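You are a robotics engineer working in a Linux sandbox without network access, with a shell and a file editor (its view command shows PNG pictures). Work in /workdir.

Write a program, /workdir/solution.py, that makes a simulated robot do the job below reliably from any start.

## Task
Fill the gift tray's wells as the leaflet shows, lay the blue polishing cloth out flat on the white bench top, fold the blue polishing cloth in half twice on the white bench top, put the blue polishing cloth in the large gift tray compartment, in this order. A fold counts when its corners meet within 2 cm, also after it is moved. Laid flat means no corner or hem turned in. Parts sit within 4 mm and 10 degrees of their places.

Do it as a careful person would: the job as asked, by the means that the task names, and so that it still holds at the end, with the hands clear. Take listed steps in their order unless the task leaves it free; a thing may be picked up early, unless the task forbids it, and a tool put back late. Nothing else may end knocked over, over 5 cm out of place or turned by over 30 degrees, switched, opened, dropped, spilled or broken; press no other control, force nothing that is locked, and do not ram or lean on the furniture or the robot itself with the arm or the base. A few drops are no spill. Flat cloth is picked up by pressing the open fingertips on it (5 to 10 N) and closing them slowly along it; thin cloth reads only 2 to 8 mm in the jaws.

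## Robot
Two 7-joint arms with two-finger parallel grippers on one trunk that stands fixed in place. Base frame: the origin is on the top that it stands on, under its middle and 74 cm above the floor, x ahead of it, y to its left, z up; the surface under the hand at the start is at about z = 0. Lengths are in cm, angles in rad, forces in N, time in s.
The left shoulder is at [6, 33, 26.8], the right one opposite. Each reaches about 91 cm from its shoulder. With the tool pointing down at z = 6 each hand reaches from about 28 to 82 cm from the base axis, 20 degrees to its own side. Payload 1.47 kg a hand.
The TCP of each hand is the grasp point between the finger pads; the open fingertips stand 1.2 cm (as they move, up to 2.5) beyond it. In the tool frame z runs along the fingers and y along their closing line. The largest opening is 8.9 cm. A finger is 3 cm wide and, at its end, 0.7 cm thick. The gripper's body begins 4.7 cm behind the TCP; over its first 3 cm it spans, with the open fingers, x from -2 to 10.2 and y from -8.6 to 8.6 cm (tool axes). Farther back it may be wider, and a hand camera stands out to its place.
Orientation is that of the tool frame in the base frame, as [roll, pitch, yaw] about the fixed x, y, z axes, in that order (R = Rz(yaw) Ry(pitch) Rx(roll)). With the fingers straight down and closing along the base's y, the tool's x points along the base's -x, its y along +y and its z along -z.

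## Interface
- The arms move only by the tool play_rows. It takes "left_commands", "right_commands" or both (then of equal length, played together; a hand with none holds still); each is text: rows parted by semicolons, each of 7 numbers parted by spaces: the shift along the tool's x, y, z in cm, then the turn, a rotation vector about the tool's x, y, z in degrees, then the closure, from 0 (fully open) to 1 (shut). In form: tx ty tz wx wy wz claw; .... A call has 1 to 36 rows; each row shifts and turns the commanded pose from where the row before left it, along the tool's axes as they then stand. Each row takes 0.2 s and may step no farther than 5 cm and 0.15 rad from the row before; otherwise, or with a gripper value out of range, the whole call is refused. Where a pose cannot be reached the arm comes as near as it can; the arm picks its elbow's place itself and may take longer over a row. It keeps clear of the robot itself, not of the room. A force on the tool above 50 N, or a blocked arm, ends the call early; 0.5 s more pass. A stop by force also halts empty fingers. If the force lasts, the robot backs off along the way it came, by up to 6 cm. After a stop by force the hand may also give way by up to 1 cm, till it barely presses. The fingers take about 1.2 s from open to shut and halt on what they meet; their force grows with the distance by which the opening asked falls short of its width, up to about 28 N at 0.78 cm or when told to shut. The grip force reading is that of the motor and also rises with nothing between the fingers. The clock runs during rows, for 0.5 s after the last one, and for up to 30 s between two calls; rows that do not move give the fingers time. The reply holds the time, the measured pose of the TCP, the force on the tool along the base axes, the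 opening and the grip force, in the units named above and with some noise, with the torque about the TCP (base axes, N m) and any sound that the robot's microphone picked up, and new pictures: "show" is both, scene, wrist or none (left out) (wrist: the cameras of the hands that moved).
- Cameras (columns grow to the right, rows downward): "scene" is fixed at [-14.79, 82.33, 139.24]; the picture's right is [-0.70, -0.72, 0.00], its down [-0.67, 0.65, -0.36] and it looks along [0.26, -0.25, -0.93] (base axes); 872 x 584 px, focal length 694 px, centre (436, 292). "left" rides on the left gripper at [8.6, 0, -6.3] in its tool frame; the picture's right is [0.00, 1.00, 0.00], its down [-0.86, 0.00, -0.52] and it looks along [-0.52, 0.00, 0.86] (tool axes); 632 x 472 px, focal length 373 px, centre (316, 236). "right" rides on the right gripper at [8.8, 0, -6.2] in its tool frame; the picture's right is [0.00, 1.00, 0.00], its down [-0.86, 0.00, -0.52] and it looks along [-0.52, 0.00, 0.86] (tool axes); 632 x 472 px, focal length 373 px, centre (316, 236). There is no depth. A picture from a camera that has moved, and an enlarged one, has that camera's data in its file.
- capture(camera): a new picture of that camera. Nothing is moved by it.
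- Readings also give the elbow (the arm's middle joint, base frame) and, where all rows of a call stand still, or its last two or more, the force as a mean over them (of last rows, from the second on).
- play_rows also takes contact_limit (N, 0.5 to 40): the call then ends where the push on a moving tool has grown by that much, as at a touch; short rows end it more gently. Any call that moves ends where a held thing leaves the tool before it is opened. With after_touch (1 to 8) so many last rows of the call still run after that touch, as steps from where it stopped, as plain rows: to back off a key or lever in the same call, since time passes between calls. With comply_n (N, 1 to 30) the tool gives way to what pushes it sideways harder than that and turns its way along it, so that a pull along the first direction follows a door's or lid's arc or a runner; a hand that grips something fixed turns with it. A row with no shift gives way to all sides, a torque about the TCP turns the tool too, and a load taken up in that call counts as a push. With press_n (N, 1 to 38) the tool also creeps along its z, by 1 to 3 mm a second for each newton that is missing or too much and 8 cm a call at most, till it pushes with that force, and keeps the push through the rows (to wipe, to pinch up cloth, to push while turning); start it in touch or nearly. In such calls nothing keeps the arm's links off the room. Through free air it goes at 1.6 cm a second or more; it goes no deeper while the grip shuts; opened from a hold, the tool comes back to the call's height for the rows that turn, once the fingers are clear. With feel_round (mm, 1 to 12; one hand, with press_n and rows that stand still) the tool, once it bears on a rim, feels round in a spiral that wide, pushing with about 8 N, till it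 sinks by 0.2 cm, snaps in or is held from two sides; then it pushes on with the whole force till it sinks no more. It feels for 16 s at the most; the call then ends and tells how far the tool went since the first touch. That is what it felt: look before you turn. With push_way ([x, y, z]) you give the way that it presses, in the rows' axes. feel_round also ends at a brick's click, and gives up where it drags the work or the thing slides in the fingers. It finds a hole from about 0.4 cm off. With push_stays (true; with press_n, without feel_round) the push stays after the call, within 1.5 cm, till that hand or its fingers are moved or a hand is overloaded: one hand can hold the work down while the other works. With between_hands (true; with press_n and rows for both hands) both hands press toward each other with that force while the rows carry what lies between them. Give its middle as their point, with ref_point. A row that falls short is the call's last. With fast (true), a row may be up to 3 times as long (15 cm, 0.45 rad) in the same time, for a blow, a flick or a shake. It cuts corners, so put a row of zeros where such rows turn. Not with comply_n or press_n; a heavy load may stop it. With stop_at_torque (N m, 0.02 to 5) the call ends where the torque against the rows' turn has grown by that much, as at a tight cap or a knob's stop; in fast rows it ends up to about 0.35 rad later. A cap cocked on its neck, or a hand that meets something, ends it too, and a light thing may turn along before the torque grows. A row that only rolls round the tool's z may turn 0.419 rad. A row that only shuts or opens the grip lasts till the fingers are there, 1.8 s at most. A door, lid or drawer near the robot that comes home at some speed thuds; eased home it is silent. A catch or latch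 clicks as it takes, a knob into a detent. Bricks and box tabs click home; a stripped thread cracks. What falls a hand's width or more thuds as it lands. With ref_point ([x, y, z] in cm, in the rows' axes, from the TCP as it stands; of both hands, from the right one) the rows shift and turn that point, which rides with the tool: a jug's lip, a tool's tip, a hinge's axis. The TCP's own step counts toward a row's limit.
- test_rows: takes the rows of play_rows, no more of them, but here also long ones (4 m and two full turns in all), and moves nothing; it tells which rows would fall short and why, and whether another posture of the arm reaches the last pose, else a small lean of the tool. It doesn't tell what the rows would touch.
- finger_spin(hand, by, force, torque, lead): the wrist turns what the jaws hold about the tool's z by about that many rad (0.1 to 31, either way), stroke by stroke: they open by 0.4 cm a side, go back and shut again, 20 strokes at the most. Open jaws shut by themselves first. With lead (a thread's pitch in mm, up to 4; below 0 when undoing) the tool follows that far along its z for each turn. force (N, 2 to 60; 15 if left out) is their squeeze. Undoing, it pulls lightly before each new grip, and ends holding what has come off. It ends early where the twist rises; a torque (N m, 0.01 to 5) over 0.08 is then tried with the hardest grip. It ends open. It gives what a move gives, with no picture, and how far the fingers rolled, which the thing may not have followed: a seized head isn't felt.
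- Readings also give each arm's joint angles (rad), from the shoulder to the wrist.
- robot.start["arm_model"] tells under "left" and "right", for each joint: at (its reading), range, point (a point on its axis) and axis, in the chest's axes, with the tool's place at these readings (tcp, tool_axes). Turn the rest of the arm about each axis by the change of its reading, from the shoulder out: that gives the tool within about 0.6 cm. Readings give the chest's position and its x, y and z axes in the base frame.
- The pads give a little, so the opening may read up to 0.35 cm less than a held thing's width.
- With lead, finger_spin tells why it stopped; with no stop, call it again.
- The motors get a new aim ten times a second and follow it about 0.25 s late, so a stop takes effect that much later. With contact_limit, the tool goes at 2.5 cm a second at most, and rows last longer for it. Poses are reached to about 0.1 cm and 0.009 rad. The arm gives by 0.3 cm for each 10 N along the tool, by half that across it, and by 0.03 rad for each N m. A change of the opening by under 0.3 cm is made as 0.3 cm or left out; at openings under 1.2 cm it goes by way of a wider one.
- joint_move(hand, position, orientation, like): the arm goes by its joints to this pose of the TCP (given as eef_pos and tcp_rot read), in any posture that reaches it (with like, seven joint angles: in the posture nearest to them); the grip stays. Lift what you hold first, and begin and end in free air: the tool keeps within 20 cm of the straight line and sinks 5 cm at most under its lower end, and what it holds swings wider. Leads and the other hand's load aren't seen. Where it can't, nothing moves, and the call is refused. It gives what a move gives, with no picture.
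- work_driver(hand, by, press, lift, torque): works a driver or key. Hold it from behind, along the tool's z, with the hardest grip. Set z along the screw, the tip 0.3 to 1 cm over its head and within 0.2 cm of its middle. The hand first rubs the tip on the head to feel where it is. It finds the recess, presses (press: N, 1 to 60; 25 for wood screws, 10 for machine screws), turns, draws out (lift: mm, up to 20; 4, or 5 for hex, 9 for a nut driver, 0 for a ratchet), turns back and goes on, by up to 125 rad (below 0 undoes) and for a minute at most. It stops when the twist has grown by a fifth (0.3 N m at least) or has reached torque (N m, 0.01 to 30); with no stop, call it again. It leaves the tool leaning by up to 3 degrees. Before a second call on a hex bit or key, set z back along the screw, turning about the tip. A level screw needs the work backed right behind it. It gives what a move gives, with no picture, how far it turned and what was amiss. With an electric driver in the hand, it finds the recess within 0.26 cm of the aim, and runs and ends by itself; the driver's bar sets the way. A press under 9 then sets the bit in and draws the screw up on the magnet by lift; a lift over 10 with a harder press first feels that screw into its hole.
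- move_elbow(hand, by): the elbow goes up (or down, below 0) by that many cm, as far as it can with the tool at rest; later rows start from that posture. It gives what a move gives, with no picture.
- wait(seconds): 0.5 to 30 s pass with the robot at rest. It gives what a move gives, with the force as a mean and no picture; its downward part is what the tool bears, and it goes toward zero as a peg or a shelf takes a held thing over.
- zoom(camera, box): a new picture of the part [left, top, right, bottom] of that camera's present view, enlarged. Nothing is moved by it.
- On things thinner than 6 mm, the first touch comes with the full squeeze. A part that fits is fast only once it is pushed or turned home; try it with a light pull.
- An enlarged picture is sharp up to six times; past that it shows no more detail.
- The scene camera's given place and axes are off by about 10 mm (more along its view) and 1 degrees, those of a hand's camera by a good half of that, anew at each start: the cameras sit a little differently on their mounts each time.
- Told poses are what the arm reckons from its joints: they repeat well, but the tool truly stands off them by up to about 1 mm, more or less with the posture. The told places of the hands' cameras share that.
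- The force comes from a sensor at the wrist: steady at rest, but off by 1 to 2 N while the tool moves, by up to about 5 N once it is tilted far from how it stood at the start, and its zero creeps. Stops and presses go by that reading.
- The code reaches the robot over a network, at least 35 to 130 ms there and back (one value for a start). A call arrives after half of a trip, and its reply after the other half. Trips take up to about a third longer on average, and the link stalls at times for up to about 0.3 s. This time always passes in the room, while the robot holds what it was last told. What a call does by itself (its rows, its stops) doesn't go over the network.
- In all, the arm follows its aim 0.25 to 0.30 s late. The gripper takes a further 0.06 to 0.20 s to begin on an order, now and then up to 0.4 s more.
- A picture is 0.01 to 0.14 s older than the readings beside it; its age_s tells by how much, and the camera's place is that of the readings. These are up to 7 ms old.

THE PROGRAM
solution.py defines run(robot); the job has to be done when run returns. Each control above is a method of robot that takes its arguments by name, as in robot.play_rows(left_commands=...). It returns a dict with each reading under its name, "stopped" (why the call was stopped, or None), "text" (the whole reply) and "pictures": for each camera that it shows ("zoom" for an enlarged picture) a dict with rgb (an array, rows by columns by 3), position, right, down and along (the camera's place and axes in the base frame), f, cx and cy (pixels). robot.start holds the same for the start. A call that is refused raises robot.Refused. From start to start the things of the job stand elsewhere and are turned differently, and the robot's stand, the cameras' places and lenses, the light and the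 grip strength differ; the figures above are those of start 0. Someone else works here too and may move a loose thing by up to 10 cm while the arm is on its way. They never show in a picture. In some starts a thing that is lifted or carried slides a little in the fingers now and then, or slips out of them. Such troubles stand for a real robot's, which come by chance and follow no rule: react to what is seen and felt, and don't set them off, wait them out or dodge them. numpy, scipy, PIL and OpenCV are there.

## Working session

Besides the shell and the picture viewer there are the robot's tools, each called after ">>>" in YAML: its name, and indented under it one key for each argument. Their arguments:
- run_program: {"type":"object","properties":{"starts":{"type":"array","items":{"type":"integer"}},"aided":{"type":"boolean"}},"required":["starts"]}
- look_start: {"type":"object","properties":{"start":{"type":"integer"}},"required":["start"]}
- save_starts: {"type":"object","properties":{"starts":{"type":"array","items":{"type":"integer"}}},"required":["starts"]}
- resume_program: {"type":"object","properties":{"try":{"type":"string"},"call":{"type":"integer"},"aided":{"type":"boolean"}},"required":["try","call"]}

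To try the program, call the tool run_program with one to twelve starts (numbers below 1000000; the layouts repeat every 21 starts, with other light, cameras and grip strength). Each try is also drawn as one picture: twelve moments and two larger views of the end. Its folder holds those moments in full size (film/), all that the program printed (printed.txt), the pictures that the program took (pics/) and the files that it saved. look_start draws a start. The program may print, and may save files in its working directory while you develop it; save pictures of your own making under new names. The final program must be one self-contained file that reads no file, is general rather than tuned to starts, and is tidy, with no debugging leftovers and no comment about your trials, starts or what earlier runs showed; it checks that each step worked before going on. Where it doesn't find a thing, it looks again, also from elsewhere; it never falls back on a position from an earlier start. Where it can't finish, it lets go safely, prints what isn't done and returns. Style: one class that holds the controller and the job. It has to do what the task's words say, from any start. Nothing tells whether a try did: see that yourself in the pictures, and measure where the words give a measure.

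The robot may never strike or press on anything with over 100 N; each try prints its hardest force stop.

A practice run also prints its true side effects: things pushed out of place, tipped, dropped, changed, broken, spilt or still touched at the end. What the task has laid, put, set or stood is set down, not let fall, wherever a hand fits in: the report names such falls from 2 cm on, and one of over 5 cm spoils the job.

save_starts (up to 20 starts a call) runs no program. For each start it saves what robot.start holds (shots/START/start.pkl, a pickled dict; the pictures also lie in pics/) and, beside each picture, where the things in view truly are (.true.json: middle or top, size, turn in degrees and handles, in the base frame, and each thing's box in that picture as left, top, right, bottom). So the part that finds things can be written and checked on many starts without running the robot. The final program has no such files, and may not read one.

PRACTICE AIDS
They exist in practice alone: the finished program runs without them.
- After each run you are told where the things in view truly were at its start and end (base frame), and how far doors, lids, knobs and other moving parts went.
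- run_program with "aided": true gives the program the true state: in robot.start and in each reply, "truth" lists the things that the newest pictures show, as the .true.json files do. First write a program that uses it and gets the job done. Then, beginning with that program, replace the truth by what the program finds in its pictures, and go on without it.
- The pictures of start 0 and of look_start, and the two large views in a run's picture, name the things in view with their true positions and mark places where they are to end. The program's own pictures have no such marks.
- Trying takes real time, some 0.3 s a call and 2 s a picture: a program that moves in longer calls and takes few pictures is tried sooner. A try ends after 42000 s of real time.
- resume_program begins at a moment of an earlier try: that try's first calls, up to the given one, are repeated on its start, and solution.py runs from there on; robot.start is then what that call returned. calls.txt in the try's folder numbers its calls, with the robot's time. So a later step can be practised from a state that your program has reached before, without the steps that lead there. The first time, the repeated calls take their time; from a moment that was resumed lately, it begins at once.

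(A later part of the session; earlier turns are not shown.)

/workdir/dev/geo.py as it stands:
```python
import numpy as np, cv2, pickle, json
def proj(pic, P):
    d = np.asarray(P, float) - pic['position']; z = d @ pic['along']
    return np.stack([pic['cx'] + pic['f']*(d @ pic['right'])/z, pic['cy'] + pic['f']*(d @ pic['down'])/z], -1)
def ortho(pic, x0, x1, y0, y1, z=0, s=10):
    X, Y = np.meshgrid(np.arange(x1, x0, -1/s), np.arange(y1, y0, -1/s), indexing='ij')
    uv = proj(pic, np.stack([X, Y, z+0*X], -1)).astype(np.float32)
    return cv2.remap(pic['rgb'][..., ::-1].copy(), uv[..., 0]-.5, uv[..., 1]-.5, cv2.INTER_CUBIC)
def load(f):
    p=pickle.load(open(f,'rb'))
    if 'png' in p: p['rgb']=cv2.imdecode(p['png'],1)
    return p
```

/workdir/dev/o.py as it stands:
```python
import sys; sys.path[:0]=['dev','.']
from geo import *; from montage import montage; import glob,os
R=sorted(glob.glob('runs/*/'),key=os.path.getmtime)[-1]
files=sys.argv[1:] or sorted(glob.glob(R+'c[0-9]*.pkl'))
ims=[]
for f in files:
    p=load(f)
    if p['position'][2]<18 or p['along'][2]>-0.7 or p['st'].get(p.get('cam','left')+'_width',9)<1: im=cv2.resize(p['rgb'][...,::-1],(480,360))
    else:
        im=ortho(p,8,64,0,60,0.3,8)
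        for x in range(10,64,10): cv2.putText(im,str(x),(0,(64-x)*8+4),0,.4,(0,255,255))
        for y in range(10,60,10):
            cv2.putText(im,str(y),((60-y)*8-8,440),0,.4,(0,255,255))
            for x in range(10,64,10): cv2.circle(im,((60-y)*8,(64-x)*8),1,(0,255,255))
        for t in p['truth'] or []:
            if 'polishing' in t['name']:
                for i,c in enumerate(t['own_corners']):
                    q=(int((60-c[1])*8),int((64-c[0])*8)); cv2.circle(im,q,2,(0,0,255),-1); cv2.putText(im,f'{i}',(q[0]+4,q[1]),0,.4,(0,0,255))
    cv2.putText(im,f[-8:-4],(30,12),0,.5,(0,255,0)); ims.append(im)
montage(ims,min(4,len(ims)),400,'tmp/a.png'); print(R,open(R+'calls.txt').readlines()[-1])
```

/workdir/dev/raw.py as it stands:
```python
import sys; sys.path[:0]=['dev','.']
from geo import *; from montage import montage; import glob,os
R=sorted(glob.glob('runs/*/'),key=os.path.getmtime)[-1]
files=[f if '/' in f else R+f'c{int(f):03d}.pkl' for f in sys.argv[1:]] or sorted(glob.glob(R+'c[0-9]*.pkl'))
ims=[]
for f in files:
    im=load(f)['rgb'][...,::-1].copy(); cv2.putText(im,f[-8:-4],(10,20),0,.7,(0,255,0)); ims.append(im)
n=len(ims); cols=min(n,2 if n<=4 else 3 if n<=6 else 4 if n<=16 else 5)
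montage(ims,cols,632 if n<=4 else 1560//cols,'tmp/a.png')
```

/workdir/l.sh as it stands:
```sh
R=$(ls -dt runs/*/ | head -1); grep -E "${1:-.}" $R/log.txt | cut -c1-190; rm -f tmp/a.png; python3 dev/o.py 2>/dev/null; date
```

>>> resume_program:
  try: "034_start1"
  call: 310
  aided: true

```text
start 1: the program ran to its end; ended at 636 s after 31 calls; force stops 0; side effects: none; picture: runs/042_start1/film.png
truly, at the start (base frame, cm): gift tray middle [14.2, 76.0, 1.1], turned -89.0 degrees; napkin ring middle [31.1, 48.4, 1.4], turned -72.0 degrees; thimble middle [28.2, 27.5, 1.4], turned -91.0 degrees; napkin ring middle [27.9, 58.0, 1.4], turned -84.0 degrees; pill pot middle [35.2, 41.5, 1.6], turned -100.0 degrees; polish phial middle [37.7, 49.7, 2.6], turned -80.0 degrees; brooch mount middle [17.9, 93.6, 1.3], turned -98.0 degrees; blue polishing cloth middle [19.5, 44.7, 1.6], its own corners [[13.6, 49.4, 0.1], [9.6, 43.4, 1.0], [29.2, 41.0, 0.1], [22.7, 53.4, 0.1]], 26% lying open; white bench top top [29.6, 19.2, 0.0], turned -90.0 degrees; large gift tray compartment top [8.0, 75.9, 0.4], turned -89.0 degrees; yellow t-shirt middle [19.9, -7.1, 3.2], its own corners (two of the hem, then the upper outer ends) [[12.0, -7.5, 0.1], [19.2, -6.7, 0.1], [24.8, -16.9, 0.1], [14.4, 0.6, 0.1]], the middle of its top edge [28.3, -9.3, 0.5], 20% lying open
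truly, at the end (base frame, cm): gift tray middle [14.2, 76.0, 1.1], turned -89.0 degrees; napkin ring middle [20.7, 82.4, 1.9], turned -41.0 degrees; thimble middle [20.6, 76.6, 2.4], turned -59.0 degrees; napkin ring middle [20.9, 69.7, 1.9], turned -52.0 degrees; pill pot middle [26.9, 82.5, 2.1], turned -69.0 degrees; polish phial middle [26.9, 76.1, 3.1], turned -49.0 degrees; brooch mount middle [27.1, 69.8, 1.8], turned 91.0 degrees; blue polishing cloth middle [7.3, 76.7, 1.4], its own corners [[1.6, 70.0, 2.2], [3.0, 72.0, 0.6], [0.9, 71.7, 0.6], [0.6, 70.6, 1.5]], 24% lying open; white bench top top [29.6, 19.2, 0.0], turned -90.0 degrees; large gift tray compartment top [8.0, 75.9, 0.4], turned -89.0 degrees; folded yellow t-shirt middle [16.7, -49.5, 3.1], turned -89.0 degrees; yellow t-shirt middle [19.9, -7.1, 3.2], its own corners (two of the hem, then the upper outer ends) [[12.0, -7.5, 0.1], [19.2, -6.7, 0.1], [24.8, -16.9, 0.1], [14.4, 0.6, 0.1]], the middle of its top edge [28.3, -9.3, 0.5], 20% lying open; folded yellow t-shirt middle [16.6, -50.3, 1.0], turned -91.0 degrees
```

```bash
cd /workdir && sh l.sh; python3 dev/raw.py
```

```text
#1 cap left rect>outline
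RECT (39.416473388671875, 15.203254699707031) -20.43872833251953 [14.6 14.5]
#2 [7s t=589] slide>travel>move l [  39.4   15.2    4.9 -110.2    0.1   -0.4] z=4.93 F=[0.1 0.  0. ] M=[-3.  1. -2.] w=5.04 g=0.0 q3,7=-0.1,1.7
#3 [15s t=592] slide l [  39.4   15.2    2.6 -110.7   -0.1    0. ] z=2.62 F=[0.1 0.1 1.2] M=[ 2.  7. -2.] w=5.04 g=0.3 q3,7=-0.1,1.7
margin 2.289542372145366 dz 0.02932126775119137
#4 [48s t=598] slide l [ 26.1  47.6   2.6 179.8   0.1   0.4] z=2.61 F=[-1.   0.4 10. ] M=[3. 1. 0.] w=4.44 g=4.1 q3,7=-0.7,-0.3
#5 [53s t=598] slide>move l [ 25.9  47.5   5.3 179.8   0.    0.4] z=5.3 F=[-0.5  0.1  0. ] M=[-2. -6. -2.] w=5.12 g=0.0 q3,7=-0.6,-0.3
#6 [57s t=602] travel>move l [ 26.1  47.9  20.1 -89.8   0.2   9.9] z=20.07 F=[ 0.1 -0.3  0.5] M=[ 5.  0. -3.] w=8.88 g=0.0 q3,7=-0.3,0.9
#7 cap left rect>outline
RECT (25.582475662231445, 47.33380126953125) -0.6400375366210938 [14.9 12.9]
CLOTH [[18.5, 40.9, 0.8], [17.8, 40.2, 0.1], [17.9, 41.0, 0.6], [17.8, 41.2, 0.7]] open 0.26 top 1.9
#8 [59s t=603] slide>travel>move l [ 25.7  48.5   5.5 -90.7   0.1  24.9] z=5.51 F=[0.3 0.1 0. ] M=[-3.  2. -4.] w=4.99 g=0.1 q3,7=-0.6,0.5
#9 [70s t=606] slide l [ 25.6  48.2   2.9 -90.7   0.1  24.8] z=2.93 F=[ 0.  -0.2  2.4] M=[ 3.  5. -4.] w=4.99 g=0.3 q3,7=-0.6,0.4
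margin 4.91697713842876 dz -0.07994781304859355
#10 [89s t=610] slide l [ -0.6  48.3   2.9 -89.5  -0.4  25.2] z=2.9 F=[ 1.5 -0.1  4.2] M=[ 4.  0. -4.] w=4.99 g=1.0 q3,7=-0.9,0.1
#11 [95s t=611] slide>move l [ -0.6  48.3   5.8 -89.5  -0.3  25.1] z=5.79 F=[0.3 0.  0.3] M=[ 1.  3. -5.] w=4.99 g=0.1 q3,7=-0.8,0.1
#12 [97s t=612] travel>move l [ -3.   50.   20.  -90.1  -0.2  20. ] z=19.99 F=[-0.1  0.1 -0.3] M=[-4. -2. -3.] w=8.88 g=0.0 q3,7=-0.6,0.1
#13 cap left rect>outline
RECT (-0.21368026733398438, 46.858428955078125) -0.1581878662109375 [14.  11.4]
CLOTH [[-7.5, 40.8, -0.2], [-7.4, 40.3, -1.8], [-7.7, 41.1, -1.4], [-8.0, 41.2, -0.8]] open 0.25 top 1.3
#14 cap scene 
#15 [99s t=612] test l [ -3.   50.   20.  -90.1  -0.2  20. ] z=19.99 F=[-0.1  0.1 -0.3] M=[-4. -2. -3.] w=8.88 g=0.0 q3,7=-0.6,0.1
    !! every row is in reach
#16 [102s t=616] move l [-14.6  46.9   2.  -90.  -77.9   0.2] z=2.03 F=[-0.6  0.8 -0.5] M=[ -5.  -9. -14.] w=4.99 g=0.0 q3,7=-2.1,-0.7
#17 cap left 
#18 [111s t=619]  l [ -7.5  46.8   0.8 -90.  -77.9   0.2] z=0.75 F=[-0.5  0.7  0.2] M=[ -4.   2. -12.] w=4.99 g=0.0 q3,7=-2.2,-0.7
#19 cap left 
#20 [127s t=621] grip l [ -8.   46.9   0.8 -89.9 -77.4  -0.3] z=0.82 F=[-7.9  0.8  1.2] M=[ -3.   2. -15.] w=0.4 g=28.0 q3,7=-2.2,-0.7
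#21 cap left 
CLOTH [[-8.3, 41.3, -0.3], [-6.6, 42.8, -3.3], [-8.1, 42.7, -2.2], [-9.4, 41.8, -0.7]] open 0.26 top 1.3
#22 [157s t=625] move l [  0.4  62.   21.1 -90.3  -0.9   0.1] z=21.09 F=[ 0.2  0.2 -0.1] M=[-4. -1. -3.] w=0.4 g=27.8 q3,7=-0.6,0.2
#23 cap left 
CLOTH [[0.1, 55.9, 21.2], [-3.6, 58.1, 17.7], [-2.9, 57.7, 19.7], [-0.4, 56.4, 22.4]] open 0.07 top 22.7
#24 [180s t=627] move l [ 14.9  76.   14.4 -88.9   0.1  -0.1] z=14.45 F=[ 0.3 -0.3 -0.2] M=[ 3.  0. -4.] w=0.4 g=28.0 q3,7=-0.6,0.2
#25 cap left 
CLOTH [[15.1, 69.9, 14.5], [11.1, 71.8, 10.9], [11.8, 71.5, 12.9], [14.6, 70.3, 15.7]] open 0.07 top 16.0
#26 [211s t=630] move l [  2.5  75.8   3.5 -89.1 -44.6  -0.8] z=3.52 F=[-1.1  0.   2.6] M=[-1. -2. -2.] w=0.4 g=27.8 q3,7=-0.6,-1.1
#27 cap left 
CLOTH [[1.8, 69.9, 2.8], [3.0, 72.0, 0.6], [0.8, 71.7, 1.1], [0.6, 70.5, 3.2]] open 0.24 top 4.7
#28 [235s t=634]  l [ -1.3  75.7   9.5 -89.1 -44.7  -0.9] z=9.49 F=[-0.3  0.4 -0.2] M=[-5. -7. -8.] w=1.8 g=0.0 q3,7=-0.7,-1.1
#29 cap left 
CLOTH [[1.6, 70.0, 2.2], [3.0, 72.0, 0.6], [0.9, 71.7, 0.6], [0.6, 70.6, 1.5]] open 0.24 top 4.0
#30 [237s t=636] move l [  7.8  76.   22.1 -88.6   0.1   0. ] z=22.09 F=[-0.4 -0.2 -0.5] M=[ 2. -7. -3.] w=8.88 g=0.2 q3,7=-0.5,0.1
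#31 cap left 
CLOTH [[1.6, 70.0, 2.2], [3.0, 72.0, 0.6], [0.9, 71.7, 0.6], [0.6, 70.6, 1.5]] open 0.24 top 4.0
runs/042_start1/ 341 636.1 s capture

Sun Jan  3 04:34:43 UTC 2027
```

View /workdir/tmp/a.png

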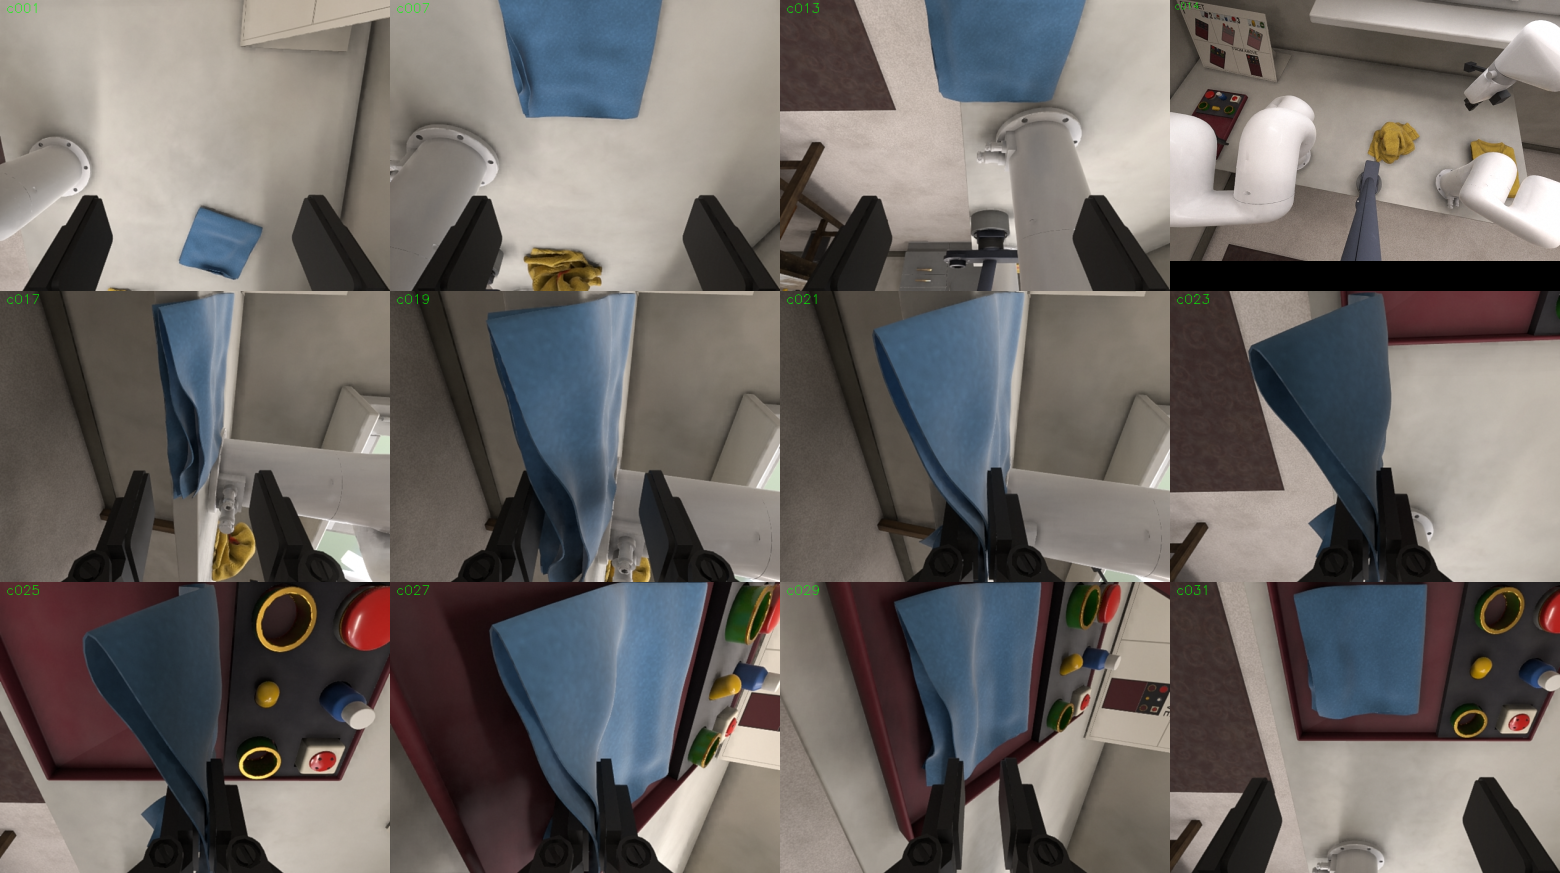

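```bash
cd /workdir && ls && cat mk.sh l.sh && cat src/00_head.py src/10_geom.py src/30_core.py
```

```text
__pycache__
dev
l.sh
mk.sh
montage.py
pics
runs
shots
solution.py
src
start0
tab.py
tmp
v.sh
cat src/[0-8]*.py dev/dbg.py "$@" > solution.py; python3 -m py_compile solution.py
R=$(ls -dt runs/*/ | head -1); grep -E "${1:-.}" $R/log.txt | cut -c1-190; rm -f tmp/a.png; python3 dev/o.py 2>/dev/null; date
"""Pack a gift set: seat six parts in the tray, then spread, fold and stow the cloth.

Lengths are in cm and angles in degrees. A hand pose is the vector
[x, y, z, yaw, lean_x, lean_y]: yaw is the heading that the hand's camera looks along,
and lean is the way and the angle by which the wrist leans from upright.
"""
from types import SimpleNamespace

import cv2
import numpy as np
from scipy.optimize import least_squares
from scipy.spatial.transform import Rotation

# The robot.
LEFT, RIGHT = "left", "right"
OTHER = {LEFT: RIGHT, RIGHT: LEFT}
SHOULDER = {LEFT: np.array([6.0, 33.0, 26.8]), RIGHT: np.array([6.0, -33.0, 26.8])}
LINKS = np.array([[0, 0, 0], [0, 0, 0], [0, 0, 29.3], [5.25, 0, 0], [-7.75, 0, 34.26], [0, 0, 0], [-7.6, 0, 9.7], [0, 0, 14.98]])
JOINT_SENSE = {LEFT: np.array([-1, 1, -1, 1, -1, 1, -1]), RIGHT: np.ones(7)}
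JOINT_RANGE = np.array([[-3.0, -2.0, -3.0, 0.6, -3.0, -1.6, -2.9], [3.0, 2.0, 3.0, 3.15, 3.0, 3.0, 2.9]])
ARM_SPHERES = [  # link, centre in that link's frame, radius
    [3, 0, -2, 0, 7.5], [3, -7.75, -2, 1.3, 6.0], [3, -7.75, 0, 8.3, 5.2], [3, -7.75, 0, 12, 5.0],
    [4, 0, 0, -19, 5.0], [4, 0, -1, -16, 4.8], [4, 0, -2, -13, 4.8], [4, 0, -3.5, -10, 4.7], [4, 0, -5, -7, 4.6],
    [4, 0, -5, -3.5, 4.6], [4, 0, -5, 0, 4.6], [5, 0, 0, 0, 4.8], [5, -3.8, 0, 0, 4.6],
    [7, 0, 0, -27, 4.4], [7, 0, 0, -23.5, 4.4], [7, 0, 0, -20, 4.4], [7, 0, 0, -16, 4.4],
    [7, 0, -2, -11, 4.0], [7, 0, 2, -11, 4.0], [7, 5.5, 0, -10, 1.5], [7, 8.7, 0, -6.3, 2.3]]
OPEN = 8.9

# The fixed room: walls and the window sill that overhangs the bench.
BACK_WALL_X, SIDE_WALL_Y, FRONT_EDGE_X = 63.6, 103.0, -4.4
SILL = np.array([[42.0, -200.0, 36.3], [70.0, 29.7, 39.6]])

# The tray, in its own frame: x points from the large compartment to the wells.
TRAY_HALF, TRAY_RIM = np.array([16.25, 10.0]), 2.2


def unit(v):
    v = np.asarray(v, float)
    return v / np.maximum(np.linalg.norm(v, axis=-1, keepdims=True), 1e-9)


def length(v):
    return np.linalg.norm(v, axis=-1)


def heading(v):
    v = np.asarray(v, float)
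    return np.degrees(np.arctan2(v[..., 1], v[..., 0]))


def toward(angle):
    return np.stack([np.cos(np.radians(angle)), np.sin(np.radians(angle))], -1)


def wrap(angle, period=360.0):
    return (angle + period / 2) % period - period / 2


def turned(points, angle):
    return np.asarray(points, float) @ np.array([toward(angle), toward(angle + 90)])


def pose_at(xy, z, yaw, lean=(0.0, 0.0)):
    return np.array([xy[0], xy[1], z, yaw, lean[0], lean[1]], float)


def raised(pose, z):
    return pose_at(pose, z, pose[3], pose[4:])


def axes_of(poses):
    """The tool's axes (as columns) for one pose or an array of them."""
    poses = np.asarray(poses, float)
    zero = np.zeros_like(poses[..., 0])
    lean = Rotation.from_rotvec(np.stack([-poses[..., 5], poses[..., 4], zero], -1), degrees=True)
    spin = Rotation.from_rotvec(np.stack([zero, zero, poses[..., 3]], -1), degrees=True)
    return (lean * spin).as_matrix() * [-1.0, 1.0, -1.0]


def pose_of(position, axes):
    up = -axes[:, 2]
    lean = unit(up[:2]) * np.degrees(np.arctan2(length(up[:2]), up[2]))
    spin = axes_of(pose_at(position, 0, 0, lean)).T @ axes
    return pose_at(position, position[2], -heading(spin[:, 0]), lean)


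def fingertip(width):
    """How far the fingertips stand beyond the TCP at this opening."""
    return np.sqrt(5.5 ** 2 - (width / 2 - 0.8) ** 2) - 2.94


def box_distance(points, low, high):
    """Signed distance to an axis-parallel box."""
    beyond = np.maximum(np.asarray(low) - points, points - np.asarray(high))
    return length(np.maximum(beyond, 0)) + np.minimum(beyond.max(-1), 0)


def link_frames(hand, joints):
    """The origin and the axes of each link and, last, of the tool."""
    origin, frame = SHOULDER[hand], np.eye(3)
    origins, frames = [], []
    for index, (offset, angle) in enumerate(zip(LINKS, np.r_[joints * JOINT_SENSE[hand], np.pi])):
        c, s = np.cos(angle), np.sin(angle)
        origin = origin + frame @ offset
        frame = frame @ ([[c, 0, s], [0, 1, 0], [-s, 0, c]] if index in (1, 3, 5) else [[c, -s, 0], [s, c, 0], [0, 0, 1]])
        origins.append(origin)
        frames.append(frame)
    return np.array(origins), np.array(frames)


def sweep(hand, joints, poses, width):
    """Foresee the arm on its way through the poses, turning its joints as little as it can.

    Gives the spheres that cover it at each pose, and how much room its joints have left.
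    """
    tip, half = fingertip(width), width / 2
    spheres = list(ARM_SPHERES)
    for side in (-1, 1):
        spheres += [[7, x, side * (half + 0.3), tip - 0.5, 0.5] for x in (-1.1, 0, 1.1)]
        spheres += [[7, x, side * (half + 0.5), tip - 2.2, 0.8] for x in (-0.8, 0.8)]
        spheres += [[7, 0, side * (half + 0.9), tip - 4.4, 1.6], [7, 0, side * (half + 2.2), tip - 7, 2.0]]
    spheres = np.array(spheres) * [1, 1, JOINT_SENSE[hand][0], 1, 1]
    link = spheres[:, 0].astype(int)
    joints = np.array(joints)
    origins, frames = link_frames(hand, joints)
    centres, room = [], []
    for pose, axes in zip(poses, axes_of(poses)):
        for _ in range(4):
            hinges = frames[range(7), :, [2, 1, 2, 1, 2, 1, 2]] * JOINT_SENSE[hand][:, None]
            jacobian = np.c_[np.cross(hinges, origins[7] - origins[:7]), 20 * hinges].T
            error = np.r_[pose[:3] - origins[7], 10 * np.cross(frames[7].T, axes.T).sum(0)]
            joints += jacobian.T @ np.linalg.solve(jacobian @ jacobian.T + 0.5 * np.eye(6), error)
            origins, frames = link_frames(hand, joints)
            short = length(pose[:3] - origins[7])
            if short < 0.2:
                break
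        centres.append(origins[link] + np.einsum("nij,nj->ni", frames[link], spheres[:, 1:4]))
        room.append(-short if short > 0.5 else 30 * min(*(joints - JOINT_RANGE[0]), *(JOINT_RANGE[1] - joints)))
    return SimpleNamespace(centres=np.array(centres), radii=spheres[:, 4], room=np.array(room), joints=joints)


class GiftPacker:
    """The two-arm controller and the job. A step that can't go on raises RuntimeError."""

    def __init__(self, robot):
        self.robot = robot
        self.now = dict(robot.start)
        self.opening = {hand: self.now[hand + "_width"] for hand in SHOULDER}
        self.mount = {hand: np.zeros(7) for hand in SHOULDER}
        self.tray = None
        self.leaflet = None
        self.clutter = {}
        self.done = []

    # ------------------------------------------------------------------ motion

    def pose(self, hand):
        """The measured pose, its yaw counted the way the last joint is wound."""
        axes = Rotation.from_euler("xyz", self.now[hand + "_tcp_rot"]).as_matrix()
        pose = pose_of(self.now[hand + "_eef_pos"], axes)
        spin = np.degrees(self.now[hand + "_joint angles"][6]) * (1 if hand == LEFT else -1)
        near = heading(pose[:2] - SHOULDER[hand][:2]) - 180 + spin
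        pose[3] = near + wrap(pose[3] - near)
        return pose

    def width(self, hand):
        return self.now[hand + "_width"]

    @staticmethod
    def unwound(hand, pose):
        """The same pose with the yaw that lies within the last joint's range."""
        middle = heading(pose[:2] - SHOULDER[hand][:2]) - 180
        return pose_at(pose, pose[2], middle + wrap(pose[3] - middle), pose[4:])

    @staticmethod
    def steps(waypoints, step=4.0, turn=7.5):
        """Poses along straight legs, the first left out. A waypoint may hold a pose per hand."""
        poses = []
        for a, b in zip(waypoints, waypoints[1:]):
            change = np.asarray(b) - a
            count = max(1, np.ceil(length(change[..., :3]).max() / step), np.ceil(length(change[..., 3:]).max() / turn))
            poses.extend(np.linspace(a, b, int(count) + 1)[1:])
        return np.array(poses)

    def room_distance(self, points):
        """Distance from points to the furniture, the robot's columns and the things on the bench."""
        flat = points[..., :2]
        gaps = [BACK_WALL_X - points[..., 0], SIDE_WALL_Y - points[..., 1], box_distance(points, *SILL) - 0.5,
                length(flat) - 4.5]
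        gaps += [np.maximum(length(flat - shoulder[:2]) - 7.0, points[..., 2] - 30) for shoulder in SHOULDER.values()]
        if self.leaflet is not None:
            local = turned(flat - self.leaflet[:2], -self.leaflet[2])
            face = 0.454 * points[..., 2] - 0.891 * local[..., 0]
            beyond = np.stack([face, abs(local[..., 1]) - 21.0, points[..., 2] - 26.5], -1)
            gaps.append(box_distance(beyond, -1e3, 0) - 0.3)
        return np.min(gaps, 0)

    def clutter_distance(self, points, ignore=()):
        """Distance from points to the tray and to the loose things, each a set of upright cylinders."""
        gaps = [np.full(points.shape[:-1], 99.0)]
        if self.tray is not None and "tray" not in ignore:
            local = np.dstack([turned(points[..., :2] - self.tray[:2], -self.tray[2]), points[..., 2]])
            gaps.append(box_distance(local, [*-TRAY_HALF, -9], [*TRAY_HALF, TRAY_RIM]))
        for name, cylinders in self.clutter.items():
            if name not in ignore:
                for x, y, radius, height in cylinders:
                    gaps.append(np.maximum(length(points[..., :2] - [x, y]) - radius, points[..., 2] - height))
        return np.min(gaps, 0)

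    def margins(self, paths, width=None, ignore=()):
        """The room that the arms have at each pose of their paths; below zero it can't be taken."""
        arms = {hand: sweep(hand, self.now[hand + "_joint angles"], paths.get(hand, [self.pose(hand)]),
                            width if width and hand in paths else self.width(hand)) for hand in SHOULDER}
        left, right = arms.values()
        apart = length(left.centres[:, :, None] - right.centres[:, None]) - left.radii[:, None] - right.radii
        gaps = [apart.min((1, 2))]
        for arm in map(arms.get, paths):
            distance = np.minimum(self.room_distance(arm.centres), self.clutter_distance(arm.centres, ignore))
            gaps += [arm.room, (distance - arm.radii).min(1)]
        return np.min(gaps, 0)

    def margin(self, ways, width=None, ignore=()):
        """The least room along each hand's waypoints, not counting the way to the first."""
        waypoints = np.stack(list(ways.values()), 1)
        lead = self.steps([np.array([self.pose(hand) for hand in ways]), waypoints[0]], 8.0, 25.0)
        poses = np.array([*lead, *self.steps(waypoints, 1.5)])
        return self.margins(dict(zip(ways, poses.swapaxes(0, 1))), width, ignore)[len(lead) - 1:].min()

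    def play(self, paths, openings=None, **options):
        """Run the hands through equally many poses. Tells whether the rows were stopped."""
        rows = {}
        for hand, poses in paths.items():
            poses = np.vstack([self.pose(hand), poses])
            axes = axes_of(poses)
            shifts = np.einsum("nij,ni->nj", axes[:-1], np.diff(poses[:, :3], axis=0))
            turns = Rotation.from_matrix(axes[:-1].transpose(0, 2, 1) @ axes[1:]).as_rotvec(degrees=True)
            asked = np.broadcast_to(self.opening[hand] if openings is None else openings, len(shifts))
            self.opening[hand] = asked[-1]
            table = np.c_[shifts, turns, np.clip(1 - asked / OPEN, 0, 1)]
            rows[hand + "_commands"] = [" ".join(f"{value:.4f}" for value in row) for row in table]
        for first in range(0, len(shifts), 36):
            commands = {key: ";".join(lines[first:first + 36]) for key, lines in rows.items()}
            self.now.update(self.robot.play_rows(**commands, **options))
            if self.now["stopped"]:
                return True
        return False

    def follow(self, paths, openings=None):
        """Play paths that should meet nothing, and check that the hands arrived."""
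        if self.play(paths, openings):
            raise RuntimeError(self.now["stopped"])
        for hand, poses in paths.items():
            if length(self.pose(hand)[:3] - poses[-1][:3]) > 1.5:
                raise RuntimeError(f"the {hand} hand fell short of its goal")

    def move(self, hand, *waypoints, step=3.0, opening=None):
        self.follow({hand: self.steps([self.pose(hand), *waypoints], step)}, opening)

    def move_both(self, *waypoints, step=2.5):
        """Move both hands in step; each waypoint is a pair of poses, left then right."""
        poses = self.steps([np.array([self.pose(LEFT), self.pose(RIGHT)]), *map(np.array, waypoints)], step)
        self.follow({LEFT: poses[:, 0], RIGHT: poses[:, 1]})

    def grip(self, hand, opening, rows=1, **options):
        openings = np.linspace(self.opening[hand], opening, rows + 1)[1:]
        self.play({hand: np.tile(self.pose(hand), (rows, 1))}, openings, **options)

    def rest(self, seconds=0.5):
        self.now.update(self.robot.wait(seconds=seconds))

    def route(self, hand, goal, width, ignore=()):
        """Waypoints through free air: the plainest way if it is clear, else one bent until it is."""
        start, base = self.pose(hand), SHOULDER[hand][:2]

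        def rated(vias):
            margins = self.margins({hand: self.steps([start, start, *vias, goal], 1.5)}, width, ignore)
            ramp = 0.12 * np.arange(len(margins)) - 0.4
            wanted = np.minimum(1.5, np.minimum(margins[0] + ramp, max(margins[-1], 0.3) + ramp[::-1]))
            return SimpleNamespace(vias=vias, lack=(np.maximum(wanted - margins, 0) ** 2).sum(),
                                   passable=margins.min() > min(-0.3, margins[0] - 0.2))

        bearing = (heading(start[:2] - base) + heading(goal[:2] - base)) / 2
        hub = base + 29.0 * toward(bearing) if hand == LEFT else [28.0, (start[1] + goal[1]) / 2]
        plain = [[]]
        for z in sorted({max(start[2], goal[2], floor) for floor in (0.0, 14.0, 22.0, 30.0)}):
            plain += [[raised(start, z), raised(goal, z)],
                      [raised(start, z), pose_at(hub, z, (start[3] + goal[3]) / 2), raised(goal, z)]]
        plain += [[raised(start, max(start[2], 12)), pose_at(hub, 18, (start[3] + goal[3]) / 2), raised(goal, max(goal[2], 12))]]
        best = None
        for option in map(rated, plain):
            if best is None or option.lack < best.lack:
                best = option
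            if best.lack < 0.05:
                break
        random = np.random.default_rng(0)
        for _ in range(400):
            if best.lack < 0.05:
                break
            vias = np.array(best.vias) if len(best.vias) else np.linspace(start, goal, 5)[1:-1]
            vias[random.integers(len(vias))] += random.normal(0, [2, 2, 2.5, 10, 6, 6]) * random.uniform(0.3, 1.5)
            vias[:, 2] = np.maximum(vias[:, 2], min(start[2], goal[2]))
            best = min(best, rated(vias), key=lambda option: option.lack)
        if not best.passable:
            raise RuntimeError(f"no clear way for the {hand} hand")
        return [*best.vias, goal]

    def travel(self, hand, goal, opening=None, ignore=(), step=4.5):
        way = self.route(hand, goal, max(self.width(hand), opening or 0), ignore)
        self.move(hand, *way, step=step, opening=opening)
```

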